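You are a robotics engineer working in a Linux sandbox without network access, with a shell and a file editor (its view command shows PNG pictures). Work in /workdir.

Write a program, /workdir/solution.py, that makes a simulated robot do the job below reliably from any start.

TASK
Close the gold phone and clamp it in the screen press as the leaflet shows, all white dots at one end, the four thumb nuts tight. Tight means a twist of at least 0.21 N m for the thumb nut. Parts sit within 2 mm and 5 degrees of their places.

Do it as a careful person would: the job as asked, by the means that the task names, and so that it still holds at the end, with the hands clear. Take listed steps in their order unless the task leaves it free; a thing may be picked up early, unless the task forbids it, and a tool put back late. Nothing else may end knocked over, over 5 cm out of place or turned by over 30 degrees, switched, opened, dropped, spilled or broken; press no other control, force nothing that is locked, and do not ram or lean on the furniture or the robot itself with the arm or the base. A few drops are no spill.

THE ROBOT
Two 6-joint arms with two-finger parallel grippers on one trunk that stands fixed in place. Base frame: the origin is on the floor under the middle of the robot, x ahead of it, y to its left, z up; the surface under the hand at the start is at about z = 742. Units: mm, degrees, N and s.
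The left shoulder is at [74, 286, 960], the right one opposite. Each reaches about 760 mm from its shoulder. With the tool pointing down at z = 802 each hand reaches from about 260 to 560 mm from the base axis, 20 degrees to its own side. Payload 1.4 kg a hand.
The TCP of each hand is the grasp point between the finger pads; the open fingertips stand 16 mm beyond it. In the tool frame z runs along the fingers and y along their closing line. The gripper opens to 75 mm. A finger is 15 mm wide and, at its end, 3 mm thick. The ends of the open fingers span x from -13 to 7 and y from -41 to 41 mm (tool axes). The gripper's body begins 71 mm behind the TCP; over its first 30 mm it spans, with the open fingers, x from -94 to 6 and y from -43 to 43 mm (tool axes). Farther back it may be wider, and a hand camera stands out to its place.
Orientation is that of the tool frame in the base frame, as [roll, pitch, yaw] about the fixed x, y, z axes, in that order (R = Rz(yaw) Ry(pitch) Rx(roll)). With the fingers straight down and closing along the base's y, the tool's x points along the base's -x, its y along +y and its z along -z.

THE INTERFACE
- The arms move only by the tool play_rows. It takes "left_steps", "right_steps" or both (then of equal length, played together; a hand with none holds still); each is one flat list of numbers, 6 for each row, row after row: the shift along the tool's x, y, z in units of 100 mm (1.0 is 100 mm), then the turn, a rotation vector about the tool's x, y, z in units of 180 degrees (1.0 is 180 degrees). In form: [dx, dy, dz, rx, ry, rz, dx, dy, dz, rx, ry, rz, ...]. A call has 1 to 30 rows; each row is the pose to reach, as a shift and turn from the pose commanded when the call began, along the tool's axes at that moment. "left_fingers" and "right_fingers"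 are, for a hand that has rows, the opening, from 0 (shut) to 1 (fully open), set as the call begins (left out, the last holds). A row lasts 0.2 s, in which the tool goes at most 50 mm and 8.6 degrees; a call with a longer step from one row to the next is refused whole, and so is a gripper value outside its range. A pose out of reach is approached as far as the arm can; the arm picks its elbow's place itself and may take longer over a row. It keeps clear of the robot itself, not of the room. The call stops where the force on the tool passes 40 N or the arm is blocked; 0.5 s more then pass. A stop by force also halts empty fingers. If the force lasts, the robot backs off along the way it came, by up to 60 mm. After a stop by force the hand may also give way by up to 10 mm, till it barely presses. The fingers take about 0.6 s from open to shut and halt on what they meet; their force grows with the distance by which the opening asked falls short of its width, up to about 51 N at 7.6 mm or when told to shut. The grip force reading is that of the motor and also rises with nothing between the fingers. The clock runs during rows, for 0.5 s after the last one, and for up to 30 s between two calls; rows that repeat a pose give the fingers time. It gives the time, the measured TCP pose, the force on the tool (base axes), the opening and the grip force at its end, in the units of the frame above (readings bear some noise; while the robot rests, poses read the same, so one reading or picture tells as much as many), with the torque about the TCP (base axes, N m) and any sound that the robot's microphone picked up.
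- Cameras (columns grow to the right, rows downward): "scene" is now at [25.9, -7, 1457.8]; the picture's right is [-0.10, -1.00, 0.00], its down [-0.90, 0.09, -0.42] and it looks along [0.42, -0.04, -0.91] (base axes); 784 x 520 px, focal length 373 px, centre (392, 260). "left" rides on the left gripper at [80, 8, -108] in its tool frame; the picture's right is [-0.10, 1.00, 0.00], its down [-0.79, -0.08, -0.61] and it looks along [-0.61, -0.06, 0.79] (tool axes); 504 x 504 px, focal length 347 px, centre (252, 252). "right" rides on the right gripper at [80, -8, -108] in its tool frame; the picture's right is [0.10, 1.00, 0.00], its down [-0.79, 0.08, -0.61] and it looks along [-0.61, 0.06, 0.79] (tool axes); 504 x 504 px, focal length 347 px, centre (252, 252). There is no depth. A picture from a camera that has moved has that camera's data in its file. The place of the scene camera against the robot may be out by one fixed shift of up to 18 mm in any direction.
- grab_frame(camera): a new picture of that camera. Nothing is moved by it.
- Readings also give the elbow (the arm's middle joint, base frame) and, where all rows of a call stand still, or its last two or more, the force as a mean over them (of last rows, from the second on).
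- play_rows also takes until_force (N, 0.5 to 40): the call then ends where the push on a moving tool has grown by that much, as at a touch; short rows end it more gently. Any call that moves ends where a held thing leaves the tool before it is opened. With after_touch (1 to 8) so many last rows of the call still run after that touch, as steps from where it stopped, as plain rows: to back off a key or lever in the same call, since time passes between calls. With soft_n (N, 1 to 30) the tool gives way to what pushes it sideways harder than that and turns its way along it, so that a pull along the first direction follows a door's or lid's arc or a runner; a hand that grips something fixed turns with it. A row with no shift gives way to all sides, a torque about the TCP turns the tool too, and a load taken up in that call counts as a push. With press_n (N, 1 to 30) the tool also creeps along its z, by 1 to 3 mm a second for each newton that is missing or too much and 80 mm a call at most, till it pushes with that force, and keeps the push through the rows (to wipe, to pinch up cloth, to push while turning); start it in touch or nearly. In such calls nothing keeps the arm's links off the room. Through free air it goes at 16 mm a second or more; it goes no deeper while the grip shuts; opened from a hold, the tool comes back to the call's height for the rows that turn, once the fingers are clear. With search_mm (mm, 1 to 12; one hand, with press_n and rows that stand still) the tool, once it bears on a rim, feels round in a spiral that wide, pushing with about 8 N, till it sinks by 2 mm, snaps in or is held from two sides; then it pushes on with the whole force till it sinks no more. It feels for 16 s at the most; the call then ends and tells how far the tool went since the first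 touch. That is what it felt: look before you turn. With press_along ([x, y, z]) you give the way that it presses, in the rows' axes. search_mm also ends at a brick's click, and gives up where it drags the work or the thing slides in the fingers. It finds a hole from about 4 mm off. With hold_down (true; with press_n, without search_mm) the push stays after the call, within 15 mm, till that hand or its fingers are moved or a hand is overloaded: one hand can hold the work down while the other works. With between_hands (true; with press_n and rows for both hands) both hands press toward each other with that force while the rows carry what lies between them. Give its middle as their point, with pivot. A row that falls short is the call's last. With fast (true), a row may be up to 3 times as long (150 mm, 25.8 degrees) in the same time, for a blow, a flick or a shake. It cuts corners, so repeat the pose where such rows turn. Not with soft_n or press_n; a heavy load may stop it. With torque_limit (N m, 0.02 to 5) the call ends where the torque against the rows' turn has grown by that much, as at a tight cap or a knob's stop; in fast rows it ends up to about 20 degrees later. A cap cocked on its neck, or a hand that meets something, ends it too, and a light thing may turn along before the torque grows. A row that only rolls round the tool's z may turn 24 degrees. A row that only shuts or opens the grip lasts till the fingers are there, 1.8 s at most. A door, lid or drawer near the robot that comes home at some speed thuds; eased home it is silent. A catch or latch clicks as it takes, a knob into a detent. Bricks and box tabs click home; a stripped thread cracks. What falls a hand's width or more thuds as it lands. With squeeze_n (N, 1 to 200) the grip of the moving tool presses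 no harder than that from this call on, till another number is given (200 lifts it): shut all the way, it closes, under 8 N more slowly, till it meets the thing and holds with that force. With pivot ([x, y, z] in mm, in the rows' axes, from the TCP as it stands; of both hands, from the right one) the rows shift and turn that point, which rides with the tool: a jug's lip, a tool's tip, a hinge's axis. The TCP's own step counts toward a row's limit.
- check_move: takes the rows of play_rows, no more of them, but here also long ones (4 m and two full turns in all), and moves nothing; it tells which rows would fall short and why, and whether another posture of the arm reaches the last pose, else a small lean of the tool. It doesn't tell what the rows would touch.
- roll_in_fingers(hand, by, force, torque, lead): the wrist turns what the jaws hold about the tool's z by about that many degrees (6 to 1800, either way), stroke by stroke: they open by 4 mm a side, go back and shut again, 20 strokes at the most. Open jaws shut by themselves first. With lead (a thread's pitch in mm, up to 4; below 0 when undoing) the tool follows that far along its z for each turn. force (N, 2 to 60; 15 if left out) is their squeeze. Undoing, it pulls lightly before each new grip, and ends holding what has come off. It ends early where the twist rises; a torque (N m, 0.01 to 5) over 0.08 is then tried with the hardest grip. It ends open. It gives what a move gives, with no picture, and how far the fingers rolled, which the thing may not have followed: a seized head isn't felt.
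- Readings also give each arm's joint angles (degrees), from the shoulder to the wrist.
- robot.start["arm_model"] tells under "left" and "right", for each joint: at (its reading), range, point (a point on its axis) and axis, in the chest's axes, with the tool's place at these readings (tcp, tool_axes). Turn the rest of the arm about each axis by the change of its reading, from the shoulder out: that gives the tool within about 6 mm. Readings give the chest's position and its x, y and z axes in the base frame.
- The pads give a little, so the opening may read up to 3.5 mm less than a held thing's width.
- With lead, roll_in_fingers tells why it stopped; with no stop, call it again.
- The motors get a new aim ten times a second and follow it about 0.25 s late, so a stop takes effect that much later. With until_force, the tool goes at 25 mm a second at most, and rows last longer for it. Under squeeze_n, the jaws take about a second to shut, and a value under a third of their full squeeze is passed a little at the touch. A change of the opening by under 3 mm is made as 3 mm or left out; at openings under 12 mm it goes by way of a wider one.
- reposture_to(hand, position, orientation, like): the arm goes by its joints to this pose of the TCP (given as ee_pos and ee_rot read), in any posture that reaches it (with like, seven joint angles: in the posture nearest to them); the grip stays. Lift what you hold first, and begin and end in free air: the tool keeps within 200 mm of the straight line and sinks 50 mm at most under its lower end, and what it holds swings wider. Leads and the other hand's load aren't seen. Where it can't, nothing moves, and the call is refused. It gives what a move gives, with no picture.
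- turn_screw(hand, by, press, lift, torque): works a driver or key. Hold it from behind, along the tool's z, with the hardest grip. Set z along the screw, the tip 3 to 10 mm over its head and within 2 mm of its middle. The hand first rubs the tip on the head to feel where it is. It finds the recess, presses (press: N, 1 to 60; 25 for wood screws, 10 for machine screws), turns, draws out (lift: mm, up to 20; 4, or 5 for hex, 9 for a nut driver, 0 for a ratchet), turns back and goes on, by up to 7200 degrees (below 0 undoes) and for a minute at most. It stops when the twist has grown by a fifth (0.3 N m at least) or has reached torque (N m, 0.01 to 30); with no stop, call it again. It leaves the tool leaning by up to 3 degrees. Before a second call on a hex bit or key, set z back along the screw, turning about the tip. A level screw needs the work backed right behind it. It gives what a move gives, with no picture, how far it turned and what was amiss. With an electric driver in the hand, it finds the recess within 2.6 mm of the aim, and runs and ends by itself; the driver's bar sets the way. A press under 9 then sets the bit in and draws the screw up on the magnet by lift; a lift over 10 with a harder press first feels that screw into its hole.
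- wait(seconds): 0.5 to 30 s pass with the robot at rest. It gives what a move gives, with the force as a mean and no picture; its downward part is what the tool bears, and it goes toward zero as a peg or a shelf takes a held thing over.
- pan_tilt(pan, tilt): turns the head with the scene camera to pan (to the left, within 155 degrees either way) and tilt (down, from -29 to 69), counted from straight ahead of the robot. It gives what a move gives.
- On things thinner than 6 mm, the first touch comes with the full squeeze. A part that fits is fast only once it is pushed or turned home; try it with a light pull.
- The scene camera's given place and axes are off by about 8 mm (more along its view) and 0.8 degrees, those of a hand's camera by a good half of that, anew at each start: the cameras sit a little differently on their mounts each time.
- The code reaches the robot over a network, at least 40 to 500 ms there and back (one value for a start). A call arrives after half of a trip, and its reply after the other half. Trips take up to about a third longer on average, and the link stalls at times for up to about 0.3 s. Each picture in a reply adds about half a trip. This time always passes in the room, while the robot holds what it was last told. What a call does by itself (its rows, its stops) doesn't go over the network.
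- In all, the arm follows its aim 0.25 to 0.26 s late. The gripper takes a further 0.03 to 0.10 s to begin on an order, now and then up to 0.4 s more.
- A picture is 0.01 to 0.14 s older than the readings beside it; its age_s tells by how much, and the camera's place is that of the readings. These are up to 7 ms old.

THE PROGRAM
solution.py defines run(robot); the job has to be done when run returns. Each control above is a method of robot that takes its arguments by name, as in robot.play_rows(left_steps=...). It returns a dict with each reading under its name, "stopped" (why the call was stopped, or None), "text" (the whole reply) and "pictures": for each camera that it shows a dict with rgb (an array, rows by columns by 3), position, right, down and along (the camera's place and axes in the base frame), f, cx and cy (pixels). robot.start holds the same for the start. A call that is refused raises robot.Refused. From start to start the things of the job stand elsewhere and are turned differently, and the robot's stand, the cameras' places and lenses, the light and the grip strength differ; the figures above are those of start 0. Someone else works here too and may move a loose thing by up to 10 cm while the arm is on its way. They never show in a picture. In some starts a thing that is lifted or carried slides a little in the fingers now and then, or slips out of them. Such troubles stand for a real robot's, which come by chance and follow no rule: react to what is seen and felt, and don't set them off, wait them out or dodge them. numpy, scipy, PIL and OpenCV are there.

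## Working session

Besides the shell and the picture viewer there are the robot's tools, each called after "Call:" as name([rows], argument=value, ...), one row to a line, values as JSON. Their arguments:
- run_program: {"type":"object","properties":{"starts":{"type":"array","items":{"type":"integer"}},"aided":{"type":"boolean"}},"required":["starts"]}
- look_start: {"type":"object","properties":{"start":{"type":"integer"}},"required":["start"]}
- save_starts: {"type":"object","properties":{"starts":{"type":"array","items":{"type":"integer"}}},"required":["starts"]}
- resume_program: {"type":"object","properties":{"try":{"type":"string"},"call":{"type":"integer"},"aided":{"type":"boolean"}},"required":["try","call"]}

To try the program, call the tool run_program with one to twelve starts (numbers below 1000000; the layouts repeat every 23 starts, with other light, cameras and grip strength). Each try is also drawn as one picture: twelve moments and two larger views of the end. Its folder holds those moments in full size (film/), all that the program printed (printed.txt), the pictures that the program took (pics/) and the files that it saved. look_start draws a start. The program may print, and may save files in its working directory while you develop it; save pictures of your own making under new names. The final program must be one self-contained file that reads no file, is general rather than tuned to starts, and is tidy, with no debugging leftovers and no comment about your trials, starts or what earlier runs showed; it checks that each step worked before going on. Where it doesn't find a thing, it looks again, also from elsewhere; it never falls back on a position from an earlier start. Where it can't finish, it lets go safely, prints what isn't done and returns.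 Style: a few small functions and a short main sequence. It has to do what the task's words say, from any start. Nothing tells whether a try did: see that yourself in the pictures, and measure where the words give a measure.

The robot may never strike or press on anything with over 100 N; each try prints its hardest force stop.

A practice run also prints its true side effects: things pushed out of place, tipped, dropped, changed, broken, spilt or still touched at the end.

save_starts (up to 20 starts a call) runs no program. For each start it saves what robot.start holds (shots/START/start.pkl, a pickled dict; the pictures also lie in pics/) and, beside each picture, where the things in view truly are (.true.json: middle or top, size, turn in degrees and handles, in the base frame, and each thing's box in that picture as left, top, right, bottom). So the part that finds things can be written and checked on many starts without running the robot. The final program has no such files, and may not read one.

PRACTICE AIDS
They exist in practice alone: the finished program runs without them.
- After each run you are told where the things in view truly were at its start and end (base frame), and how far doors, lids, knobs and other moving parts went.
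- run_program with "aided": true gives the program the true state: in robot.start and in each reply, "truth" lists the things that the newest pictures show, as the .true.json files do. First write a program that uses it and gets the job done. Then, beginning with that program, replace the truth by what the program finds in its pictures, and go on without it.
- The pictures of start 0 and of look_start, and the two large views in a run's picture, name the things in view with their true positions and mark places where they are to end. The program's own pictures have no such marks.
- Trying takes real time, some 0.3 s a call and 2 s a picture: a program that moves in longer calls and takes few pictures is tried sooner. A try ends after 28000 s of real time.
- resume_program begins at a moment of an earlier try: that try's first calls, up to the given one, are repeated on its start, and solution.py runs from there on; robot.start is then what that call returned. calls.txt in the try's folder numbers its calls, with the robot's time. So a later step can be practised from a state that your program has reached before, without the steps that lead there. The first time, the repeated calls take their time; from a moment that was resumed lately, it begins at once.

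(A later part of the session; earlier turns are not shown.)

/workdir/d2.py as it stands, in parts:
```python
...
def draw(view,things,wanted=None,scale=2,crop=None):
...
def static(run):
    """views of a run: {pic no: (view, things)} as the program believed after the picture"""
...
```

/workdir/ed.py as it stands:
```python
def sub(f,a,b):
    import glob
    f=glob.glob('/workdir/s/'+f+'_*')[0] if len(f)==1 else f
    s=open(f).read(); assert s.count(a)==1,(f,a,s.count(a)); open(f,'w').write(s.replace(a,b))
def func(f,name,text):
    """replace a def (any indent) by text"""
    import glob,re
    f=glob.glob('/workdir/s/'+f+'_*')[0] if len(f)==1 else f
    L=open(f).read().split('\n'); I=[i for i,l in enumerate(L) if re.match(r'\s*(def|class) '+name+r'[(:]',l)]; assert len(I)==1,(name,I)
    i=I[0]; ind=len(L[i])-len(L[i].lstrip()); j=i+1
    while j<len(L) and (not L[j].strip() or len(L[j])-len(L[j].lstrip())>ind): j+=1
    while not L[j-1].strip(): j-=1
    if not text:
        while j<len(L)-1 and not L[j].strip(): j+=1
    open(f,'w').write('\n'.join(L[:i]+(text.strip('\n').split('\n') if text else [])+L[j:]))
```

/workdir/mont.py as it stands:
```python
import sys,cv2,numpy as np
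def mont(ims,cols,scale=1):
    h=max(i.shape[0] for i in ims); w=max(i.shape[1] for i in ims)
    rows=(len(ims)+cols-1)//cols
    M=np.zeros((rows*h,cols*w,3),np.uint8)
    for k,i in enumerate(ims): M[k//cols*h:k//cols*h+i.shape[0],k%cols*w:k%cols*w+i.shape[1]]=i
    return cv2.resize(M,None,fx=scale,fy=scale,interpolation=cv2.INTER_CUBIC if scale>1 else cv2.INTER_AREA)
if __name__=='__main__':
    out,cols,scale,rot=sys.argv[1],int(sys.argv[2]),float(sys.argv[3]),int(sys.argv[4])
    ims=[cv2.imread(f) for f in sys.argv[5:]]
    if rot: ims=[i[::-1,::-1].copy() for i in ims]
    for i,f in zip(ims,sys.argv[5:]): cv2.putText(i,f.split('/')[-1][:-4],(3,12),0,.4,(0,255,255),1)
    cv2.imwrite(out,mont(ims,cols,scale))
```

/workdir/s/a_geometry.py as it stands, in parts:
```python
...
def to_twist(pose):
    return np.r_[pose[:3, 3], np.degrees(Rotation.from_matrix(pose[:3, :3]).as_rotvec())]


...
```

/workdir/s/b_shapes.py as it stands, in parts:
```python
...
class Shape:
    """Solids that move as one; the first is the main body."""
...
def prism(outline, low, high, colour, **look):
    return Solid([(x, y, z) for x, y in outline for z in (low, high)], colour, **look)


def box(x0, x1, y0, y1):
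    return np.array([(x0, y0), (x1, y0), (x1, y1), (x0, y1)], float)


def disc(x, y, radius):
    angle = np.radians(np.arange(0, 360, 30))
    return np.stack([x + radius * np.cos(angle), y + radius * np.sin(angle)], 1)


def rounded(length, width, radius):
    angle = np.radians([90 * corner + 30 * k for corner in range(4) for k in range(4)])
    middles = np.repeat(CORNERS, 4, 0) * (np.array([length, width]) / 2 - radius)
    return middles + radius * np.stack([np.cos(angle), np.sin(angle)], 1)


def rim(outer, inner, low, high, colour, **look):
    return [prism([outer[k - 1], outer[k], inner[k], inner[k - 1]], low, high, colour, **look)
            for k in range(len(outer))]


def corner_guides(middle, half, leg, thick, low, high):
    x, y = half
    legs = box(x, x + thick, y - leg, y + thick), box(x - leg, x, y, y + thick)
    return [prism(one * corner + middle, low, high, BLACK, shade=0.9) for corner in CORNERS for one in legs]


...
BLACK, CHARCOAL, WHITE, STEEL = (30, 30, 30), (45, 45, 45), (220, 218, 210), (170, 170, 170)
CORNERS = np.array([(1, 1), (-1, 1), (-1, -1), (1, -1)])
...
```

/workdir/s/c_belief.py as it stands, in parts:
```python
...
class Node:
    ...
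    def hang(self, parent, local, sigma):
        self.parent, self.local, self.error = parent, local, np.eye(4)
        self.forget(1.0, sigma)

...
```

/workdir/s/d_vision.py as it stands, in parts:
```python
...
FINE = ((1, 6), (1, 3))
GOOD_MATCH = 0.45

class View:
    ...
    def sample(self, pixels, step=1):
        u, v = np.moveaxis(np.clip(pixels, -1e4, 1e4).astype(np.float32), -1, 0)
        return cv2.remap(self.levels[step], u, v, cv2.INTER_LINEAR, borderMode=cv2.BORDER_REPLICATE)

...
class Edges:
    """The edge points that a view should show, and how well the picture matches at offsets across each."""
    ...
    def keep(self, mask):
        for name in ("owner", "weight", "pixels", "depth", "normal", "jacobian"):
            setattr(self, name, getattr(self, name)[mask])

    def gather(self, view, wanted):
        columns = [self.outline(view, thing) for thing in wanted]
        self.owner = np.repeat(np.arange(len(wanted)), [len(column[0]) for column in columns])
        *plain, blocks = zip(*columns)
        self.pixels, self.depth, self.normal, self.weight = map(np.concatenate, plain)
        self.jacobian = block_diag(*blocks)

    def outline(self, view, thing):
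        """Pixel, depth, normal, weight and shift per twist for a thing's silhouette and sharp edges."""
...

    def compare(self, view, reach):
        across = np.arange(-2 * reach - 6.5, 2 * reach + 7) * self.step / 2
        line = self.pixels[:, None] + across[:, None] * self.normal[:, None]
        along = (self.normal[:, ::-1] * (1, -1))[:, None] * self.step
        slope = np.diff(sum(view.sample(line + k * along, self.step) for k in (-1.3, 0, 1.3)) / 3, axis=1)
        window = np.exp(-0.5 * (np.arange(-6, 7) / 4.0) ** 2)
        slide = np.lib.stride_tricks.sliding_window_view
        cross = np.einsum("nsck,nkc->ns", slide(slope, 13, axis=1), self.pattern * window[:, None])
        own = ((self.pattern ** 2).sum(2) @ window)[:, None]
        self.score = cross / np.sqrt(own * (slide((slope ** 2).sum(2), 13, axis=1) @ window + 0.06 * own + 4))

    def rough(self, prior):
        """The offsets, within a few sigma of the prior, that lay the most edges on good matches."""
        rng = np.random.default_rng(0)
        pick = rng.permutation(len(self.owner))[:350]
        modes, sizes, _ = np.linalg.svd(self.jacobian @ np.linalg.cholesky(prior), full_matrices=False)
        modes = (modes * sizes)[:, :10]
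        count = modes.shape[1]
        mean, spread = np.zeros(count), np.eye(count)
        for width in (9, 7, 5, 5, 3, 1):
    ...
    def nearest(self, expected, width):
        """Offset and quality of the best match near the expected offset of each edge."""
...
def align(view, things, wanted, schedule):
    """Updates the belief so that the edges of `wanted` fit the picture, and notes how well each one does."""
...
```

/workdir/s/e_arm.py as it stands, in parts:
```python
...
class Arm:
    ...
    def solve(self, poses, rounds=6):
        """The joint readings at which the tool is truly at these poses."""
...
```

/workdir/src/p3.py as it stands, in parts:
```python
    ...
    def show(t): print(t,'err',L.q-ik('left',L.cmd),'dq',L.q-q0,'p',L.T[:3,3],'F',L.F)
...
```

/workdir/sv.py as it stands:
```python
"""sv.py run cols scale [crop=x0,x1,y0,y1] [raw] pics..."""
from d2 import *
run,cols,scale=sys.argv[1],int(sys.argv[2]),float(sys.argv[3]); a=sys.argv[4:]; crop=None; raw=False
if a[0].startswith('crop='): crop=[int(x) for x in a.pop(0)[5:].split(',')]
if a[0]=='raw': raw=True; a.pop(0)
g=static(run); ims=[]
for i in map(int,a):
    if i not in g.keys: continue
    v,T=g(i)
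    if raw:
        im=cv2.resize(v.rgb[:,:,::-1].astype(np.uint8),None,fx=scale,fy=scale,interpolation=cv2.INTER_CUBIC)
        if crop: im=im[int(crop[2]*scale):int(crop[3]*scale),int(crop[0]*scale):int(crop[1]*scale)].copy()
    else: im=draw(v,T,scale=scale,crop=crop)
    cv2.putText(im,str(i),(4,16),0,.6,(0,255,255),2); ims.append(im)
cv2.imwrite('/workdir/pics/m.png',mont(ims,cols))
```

View /workdir/pics/m.png

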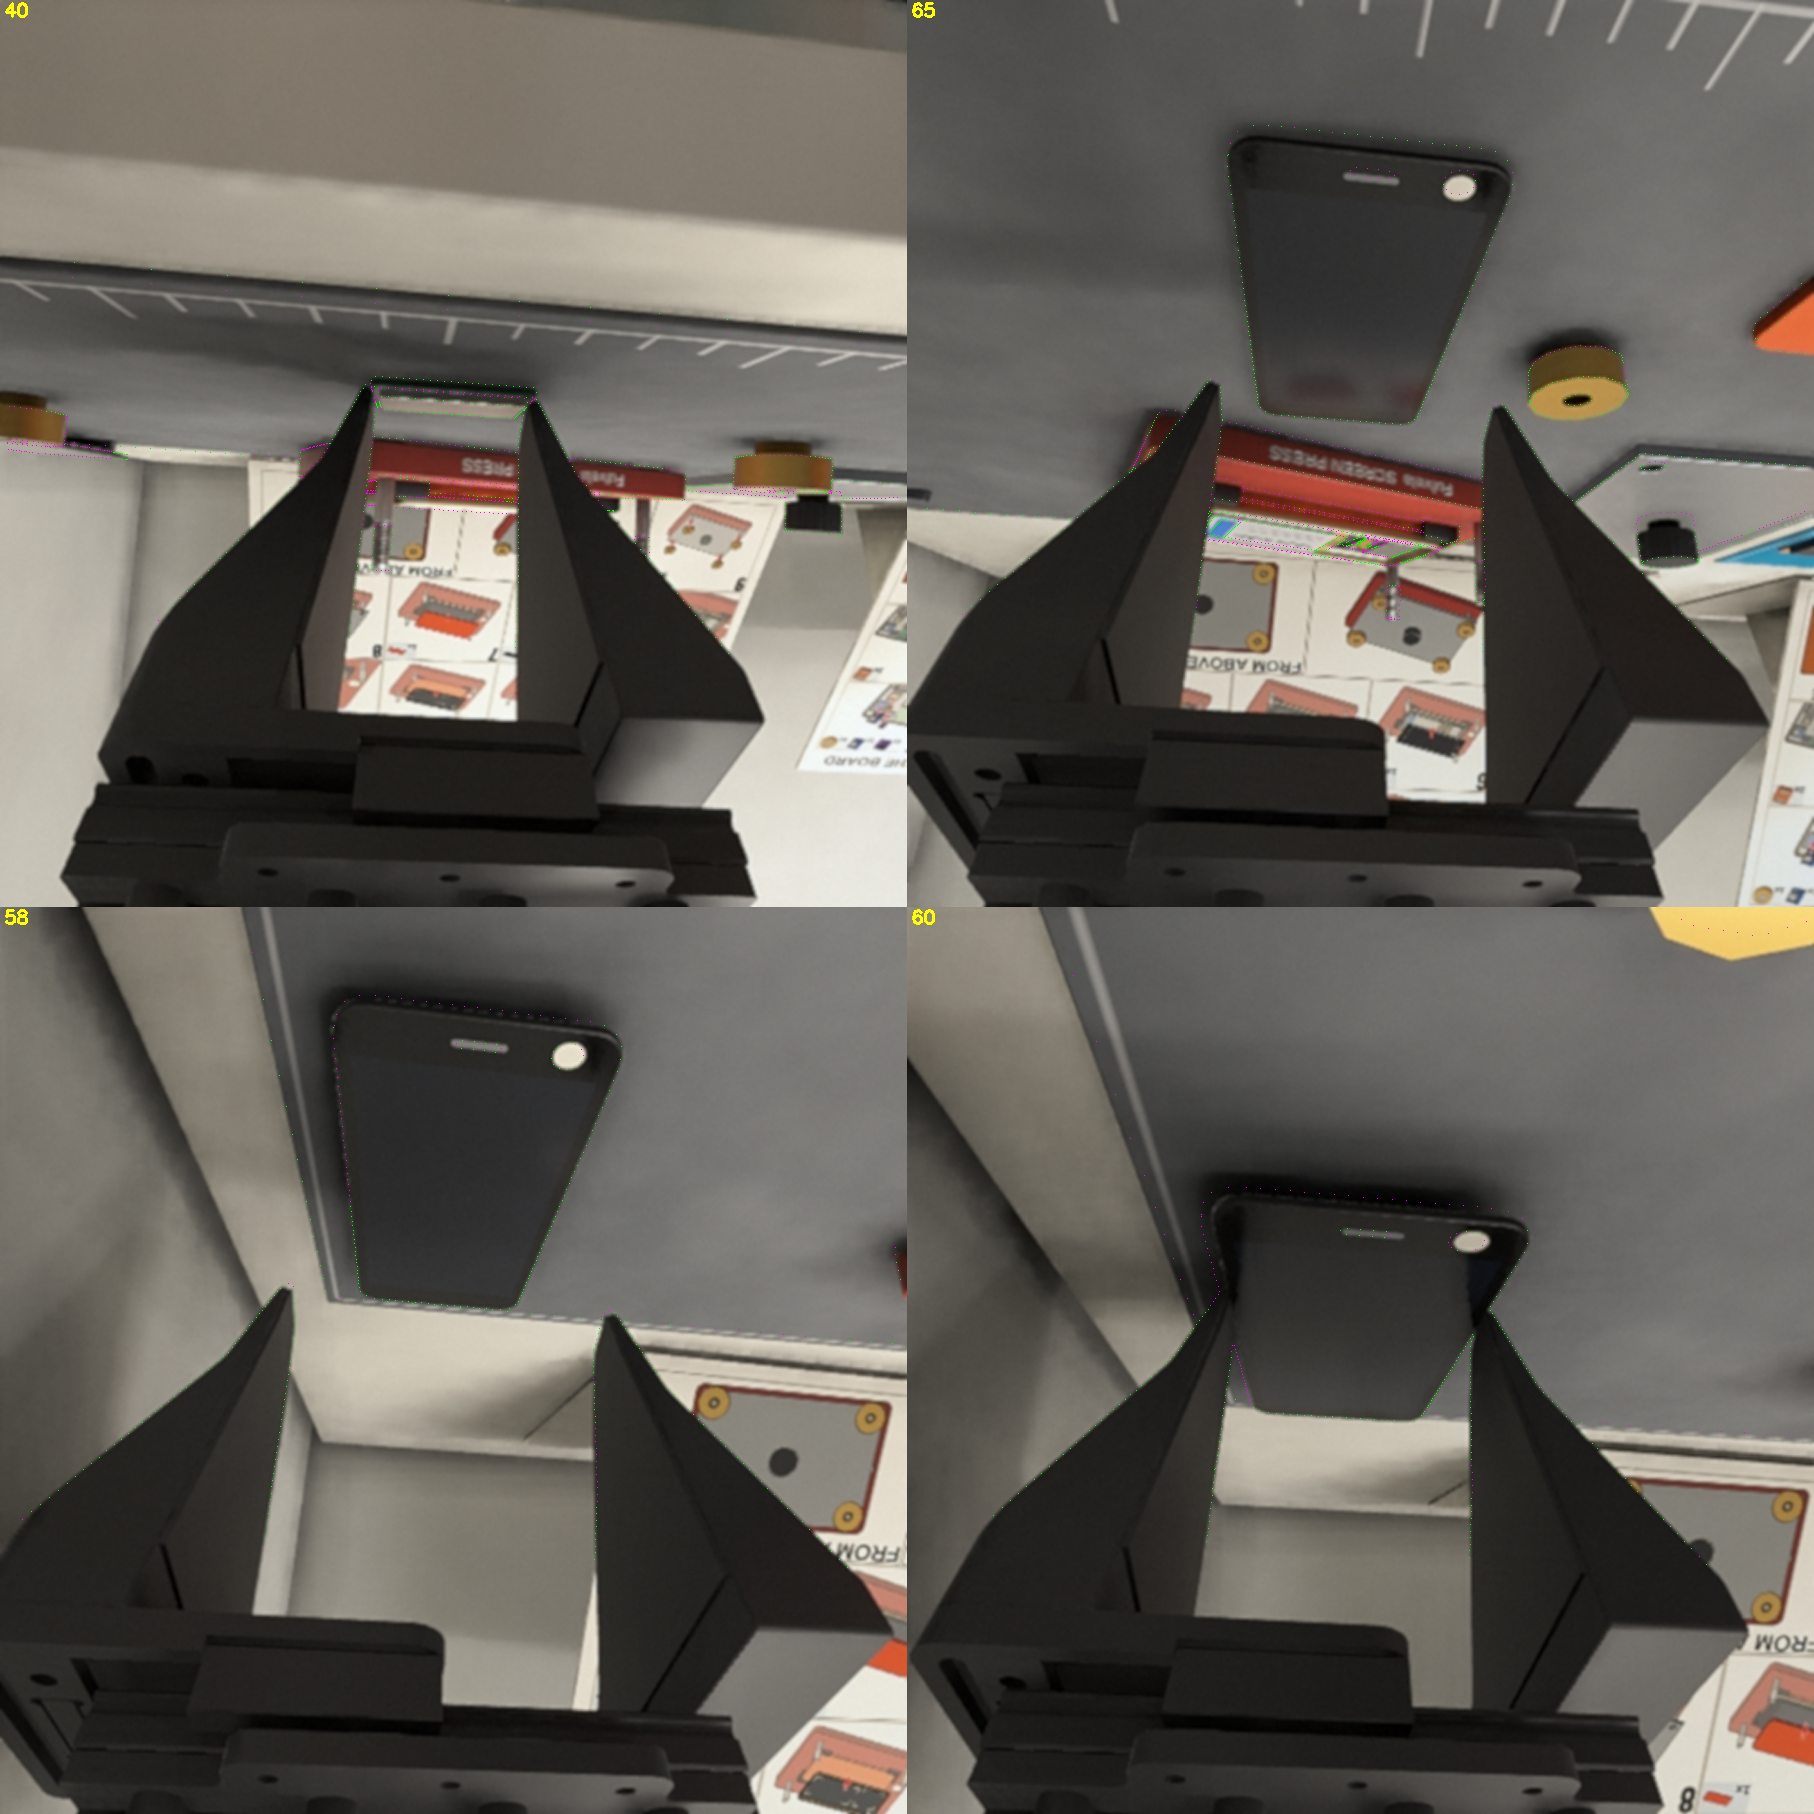

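```bash
cd /workdir && python3 - <<'E'
from ed import *
func('d','compare','''
    def compare(self, view, reach):
        """Correlates with the pattern; on shiny things also with reversed brightness, at colour edges by hue alone."""
        across = np.arange(-2 * reach - 6.5, 2 * reach + 7) * self.step / 2
        line = self.pixels[:, None] + across[:, None] * self.normal[:, None]
        along = (self.normal[:, ::-1] * (1, -1))[:, None] * self.step
        slope = np.diff(sum(view.sample(line + k * along, self.step) for k in (-1.3, 0, 1.3)) / 3, axis=1)
        window = np.exp(-0.5 * (np.arange(-6, 7) / 4.0) ** 2)
        slide = np.lib.stride_tricks.sliding_window_view
        cross = np.einsum("nsck,nkc->nsc", slide(slope, 13, axis=1), self.pattern * window[:, None])
        own, seen = (window @ self.pattern ** 2)[:, None], slide(slope ** 2, 13, axis=1) @ window

        def correlation(weights):
            size = np.abs(weights)
            return cross @ weights / np.sqrt((own @ size + 4) * ((seen + 0.06 * own) @ size + 4))

        self.score = np.max([correlation((1, 1, 1)), 0.8 * correlation((-1, 1, 1)) * self.shiny[:, None],
                             0.9 * correlation((0, 1, 1)) * (own @ (0, 1, 1) > 250)], 0)
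''')
sub('d','("owner", "weight", "pixels",','("owner", "shiny", "weight", "pixels",')
sub('d','''        *plain, blocks = zip(*columns)
''','''        self.shiny = np.array([thing.kind in SHINY for thing in wanted])[self.owner]
        *plain, blocks = zip(*columns)
''')
sub('d','GOOD_MATCH = 0.45','SHINY = ("plate", "screen", "nut")\nGOOD_MATCH = 0.45')
E
cat > fit.py <<'E'
"""fit(kind, shape expression, params, [(run, pics)])"""
from d2 import *
_G={}
def views(run):
    if run not in _G: _G[run]=static(run)
    return _G[run]
def fit(kind,expr,P,sets,its=3,show=None,sig=(1,1,1,1,1,1)):
    mk=lambda P: eval(expr,globals(),dict(P)) if not callable(expr) else expr(**P)
    V=[]
    for run,pics in sets:
        for i in pics:
            v,T=views(run)(i); t=max([t for t in T if t.name==kind],key=lambda t:t.seen); V.append((v,T,t,t.pose))
    for it in range(its):
        S=mk(P); D=[mk({**P,k:P[k]+1e-3}) for k in P]; H=np.eye(len(P))*1.; g=np.zeros(len(P)); M=[]
        for v,T,t,p0 in V:
            t.shape=S; t.hang(None,p0,sig); align(v,T,[t],FINE); M.append(t.match)
            E=Edges(v,T,[t],1,3); off,q=E.nearest(np.zeros(len(E.owner)),2); w=E.weight*q/(1+(off/1.5)**2)**2
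            J=[]
            for d in D:
                t.shape=d; px=E.outline(v,t)[0]; k=((px[None]-E.pixels[:,None])**2).sum(2).argmin(1); j=((px[k]-E.pixels)*E.normal).sum(1)/1e-3; J.append(np.where(abs(j)<20,j,0))
            t.shape=S; J=np.array(J).T.reshape(len(w),-1); A=E.jacobian; K=inv(A.T@(A*w[:,None])+np.diag(1/np.square(sig)))
            B=J.T@(A*w[:,None]); H+=J.T@(J*w[:,None])-B@K@B.T; g+=J.T@(w*off)-B@K@(A.T@(w*off)-to_twist(t.error)/np.square(sig))
        if P: d=np.linalg.solve(H,g); P={k:P[k]+x for k,x in zip(P,d)}
        print(kind,'match',np.mean(M).round(3))
    if P: print(' '.join('%s=%.2f(%.2f)'%(k,P[k],s) for k,s in zip(P,np.sqrt(np.diag(inv(H))))))
    print('pose change',np.mean([to_twist(t.error) for v,T,t,p in V],0),np.std([to_twist(t.error) for v,T,t,p in V],0))
    if show: cv2.imwrite('/workdir/pics/m.png',mont([draw(V[i][0],V[i][1],[V[i][2]],show[1],show[2]) for i in show[0]],show[3]))
    return P
E
python3 sv.py 015 2 3.5 crop=110,370,10,230 raw 32 48 70 72
```

```text
(no output)
```

View /workdir/pics/m.png

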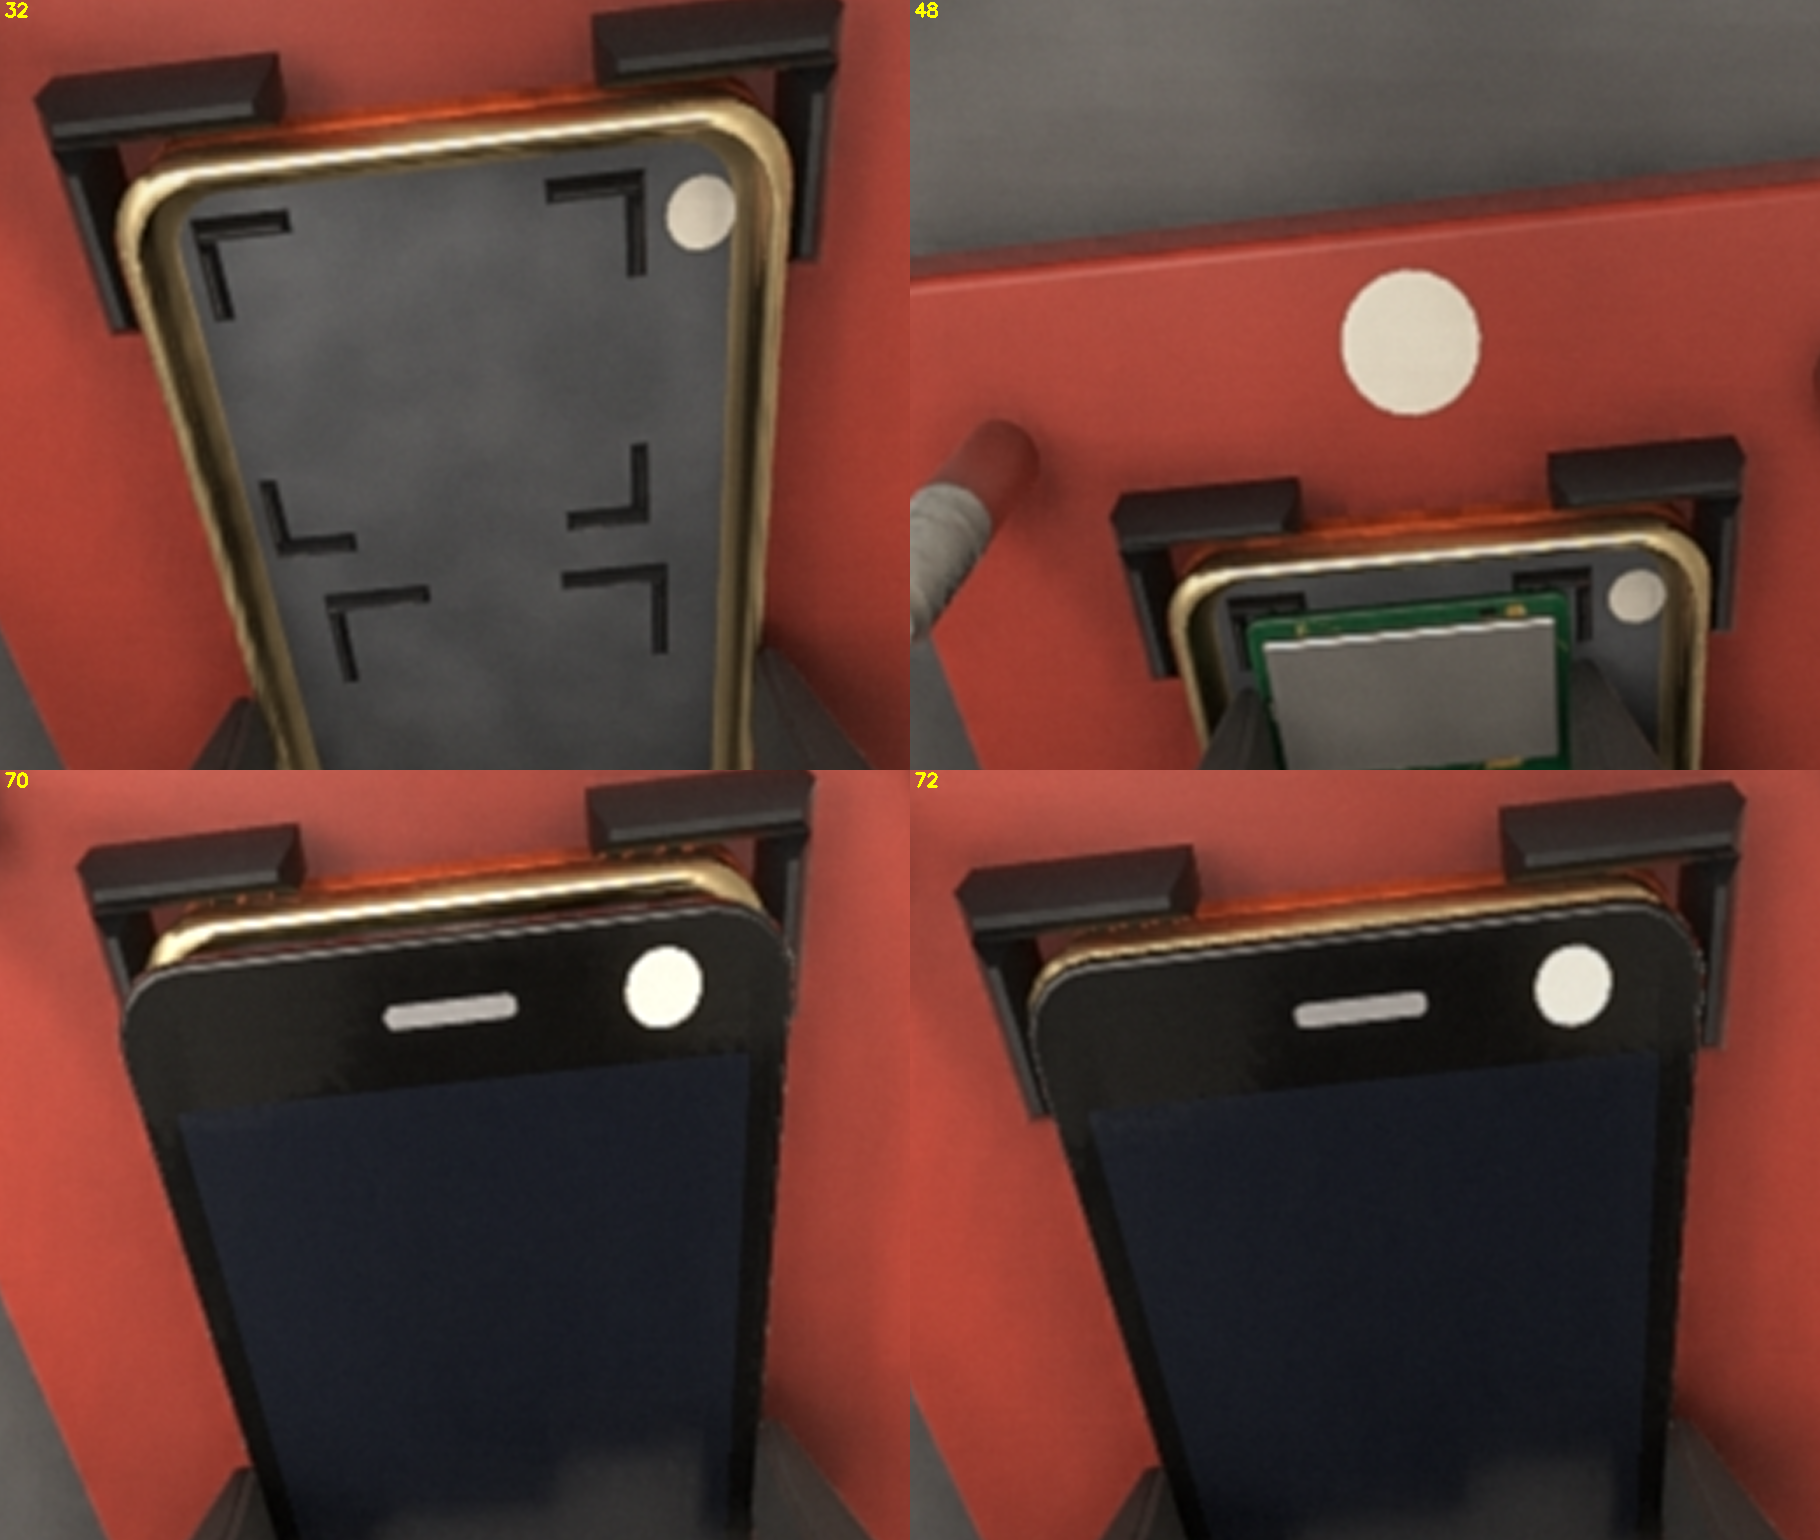

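```bash
cd /workdir && cat > t9.py <<'E'
from fit import *
def screen(lo,dx,dy,dr,sx,sw,sl,w,r): return Shape(2.5, prism(rounded(124, w, r), lo, 3, (42, 42, 42), shade=0.9, trust=.6), prism(disc(dx, dy, dr), 3, 3.1, WHITE, trust=3), prism(box(sx-sw, sx+sw, -sl, sl), 3, 3.1, (150, 150, 150), trust=2))
fit('screen',screen,dict(lo=1.5,dx=-56,dy=17.8,dr=3.3,sx=-56,sw=1,sl=5,w=58,r=7),[('015',[59,61,62,63,64,65,66,67,68,69,70,71,72,73])],4)
def base(top,lo,dx,dr,gx,gy,gl,gt,gz,sx,sy,sr,w): return Shape(3, prism(rounded(180, w, 7.4), lo, top, (165, 55, 50)), prism(disc(dx, 0, dr), top, top+.2, WHITE), *corner_guides((0, 0), (gx, gy), gl, gt, top, gz),
   *[prism(disc(*stud, 4), top, 36, (140, 90, 85), shade=0.8, trust=0) for stud in CORNERS*(sx,sy)], *[prism(disc(*stud, sr), 36, 55, STEEL, shade=0.8, trust=0.6) for stud in CORNERS*(sx,sy)])
fit('base',base,dict(top=15,lo=0,dx=-79.3,dr=7.4,gx=63.3,gy=30.1,gl=16.2,gt=3.2,gz=23,sx=72.3,sy=45.1,sr=4,w=122),[('015',[13,14,16,17,25,29,33,41,45,47,49,53,54,57,65,69,77,78,81])],3)
def phone(lo,hi,fz,dx,dy,bx,by,bw,bh,gt,gz,ax,aw,ah,fl,fw,wall): return Shape(2.5, prism(rounded(123.5, 57.5, 7), fz-.2, fz-.1, (150, 125, 85), trust=0),
  *rim(rounded(124, 58, 7), rounded(124-2*wall, 58-2*wall, 7-wall), lo, hi, (200, 170, 115), shade=0.42, trust=0.6), prism(rounded(fl, fw, 3), fz-.1, fz, (85, 85, 87), trust=0.3),
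  prism(disc(dx, dy, 3), fz, fz+.2, WHITE), *corner_guides((bx,by), (bw, bh), 7, gt, fz, gz), *corner_guides((ax,0), (aw, ah), 10, gt, fz, gz))
fit('phone',lambda **k: phone(hi=7,**k),dict(lo=1,fz=1.2,dx=-52.1,dy=21.9,bx=-39.1,by=-3.2,bw=15.6,bh=18.5,gt=1.6,gz=1.9,ax=20.1,aw=34.6,ah=17.5,fl=116,fw=50,wall=1.6),[('015',[18,19,21,25,26,27,29,32,33,45,49,53,57])],3)
def plate(t,kr,kl,kz,hx,hy,hr,w): return Shape(3, prism(box(-84, 84, -w, w), t, 5, (190, 190, 195), shade=0.55), prism(disc(0, 0, kr), kl, kz, CHARCOAL), *[prism(disc(*stud, hr), 5, 5.1, CHARCOAL) for stud in CORNERS*(hx,hy)])
fit('plate',plate,dict(t=0,kr=13.6,kl=13,kz=28,hx=72.3,hy=45.1,hr=4.85,w=56),[('015',[7,8,9,25,41,57,65,82,83,84])],3)
E
time python3 t9.py
```

```text
screen match 0.876
screen match 0.905
screen match 0.909
screen match 0.91
lo=1.15(0.10) dx=-56.03(0.08) dy=18.06(0.06) dr=3.27(0.02) sx=-56.06(0.07) sw=0.95(0.02) sl=5.61(0.06) w=57.60(0.13) r=6.33(0.19)
pose change [ 0.18  0.16  0.28 -0.01  0.17 -0.06] [0.53 0.18 0.31 0.2  0.29 0.23]
base match 0.831
base match 0.9
base match 0.906
top=15.93(0.16) lo=3.01(0.18) dx=-79.01(0.09) dr=7.37(0.07) gx=62.97(0.07) gy=29.76(0.06) gl=16.05(0.08) gt=3.43(0.06) gz=24.09(0.18) sx=72.30(0.08) sy=44.88(0.08) sr=3.98(0.03) w=121.56(0.12)
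pose change [-0.17  0.27 -0.24  0.    0.03  0.05] [0.43 0.86 0.32 0.17 0.1  0.09]
phone match 0.917
phone match 0.933
phone match 0.936
lo=1.78(0.08) fz=1.91(0.06) dx=-52.15(0.08) dy=22.11(0.07) bx=-39.16(0.05) by=-3.08(0.03) bw=15.51(0.04) bh=18.46(0.03) gt=1.60(0.04) gz=2.82(0.08) ax=20.07(0.06) aw=34.70(0.05) ah=17.46(0.04) fl=116.13(0.12) fw=49.64(0.07) wall=1.79(0.02)
pose change [-0.04 -0.04 -0.28 -0.01  0.07  0.04] [0.56 0.17 0.96 0.16 0.32 0.05]Traceback (most recent call last):
  File "/workdir/t9.py", line 12, in <module>
    fit('plate',plate,dict(t=0,kr=13.6,kl=13,kz=28,hx=72.3,hy=45.1,hr=4.85,w=56),[('015',[7,8,9,25,41,57,65,82,83,84])],3)
    ~~~^^^^^^^^^^^^^^^^^^^^^^^^^^^^^^^^^^^^^^^^^^^^^^^^^^^^^^^^^^^^^^^^^^^^^^^^^^^^^^^^^^^^^^^^^^^^^^^^^^^^^^^^^^^^^^^^^^^
  File "/workdir/fit.py", line 17, in fit
    E=Edges(v,T,[t],1,3); off,q=E.nearest(np.zeros(len(E.owner)),2); w=E.weight*q/(1+(off/1.5)**2)**2
                                ~~~~~~~~~^^^^^^^^^^^^^^^^^^^^^^^^^^
  File "/workdir/s/d_vision.py", line 154, in nearest
    score, rows = self.score, np.arange(len(self.score))
                  ^^^^^^^^^^
AttributeError: 'Edges' object has no attribute 'score'

real	0m26.294s
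user	0m42.104s
sys	0m0.415s
```

```bash
cd /workdir && python3 - <<'E'
from fit import *
def plate(t,kr,kl,kz,hx,hy,hr,w): return Shape(3, prism(box(-84, 84, -w, w), t, 5, (190, 190, 195), shade=0.55), prism(disc(0, 0, kr), kl, kz, CHARCOAL), prism(disc(0,0,6),5,14,CHARCOAL,trust=0), *[prism(disc(*stud, hr), 5, 5.1, CHARCOAL) for stud in CORNERS*(hx,hy)])
fit('plate',plate,dict(t=0,kr=13.6,kl=13,kz=28,hx=72.3,hy=45.1,hr=4.85,w=56),[('015',[25,41,57,65,82,83,84])],3)
def nut(r,lo,hr): return Shape(1.5, prism(rounded(2*r+1e-3,2*r+1e-3,r), lo, 15, (170, 130, 55), shade=0.6), prism(disc(0, 0, hr), 15, 15.1, (30, 22, 10)))
fit('nut',lambda **k: nut(r=14.1,**k),dict(lo=5,hr=4),[('018',[90,91,92,93,94,95,96,97,98,99,100,101])],3)
def bat(lo,w,b0,b1,bw,o1): return Shape(2, prism(box(-34, 34, -w, w), lo, 4, (175, 175, 178)), prism(box(b0, b1, -bw, bw), 4, 4.1, (60, 120, 205)), prism(box(-34, o1, -w, w), 4, 4.1, (205, 135, 55)))
fit('battery',bat,dict(lo=0,w=16.9,b0=20.8,b1=29.4,bw=14.9,o1=-28.6),[('015',[50,51,52,53,54,55,56,57])],3)
E
```

```text
plate match 0.899
plate match 0.959
plate match 0.961
t=-0.00(1.00) kr=13.91(0.08) kl=11.83(0.25) kz=26.87(0.16) hx=72.06(0.07) hy=45.09(0.09) hr=4.97(0.05) w=55.95(0.08)
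pose change [ 0.13 -0.16  0.45  0.05 -0.16 -0.06] [0.16 0.41 0.42 0.28 0.26 0.09]
nut match 0.8
nut match 0.803
nut match 0.802
lo=5.12(0.12) hr=4.34(0.05)
pose change [ 0.07 -0.08 -0.32  0.01 -0.07  0.16] [0.16 0.08 0.17 0.1  0.15 0.14]
battery match 0.938
battery match 0.953
battery match 0.963
lo=0.86(0.18) w=16.97(0.05) b0=21.11(0.08) b1=29.89(0.08) bw=14.87(0.09) o1=-29.21(0.11)
pose change [-0.21  0.02 -0.17  0.15 -0.66 -0.01] [0.05 0.03 0.12 0.42 0.12 0.05]
```

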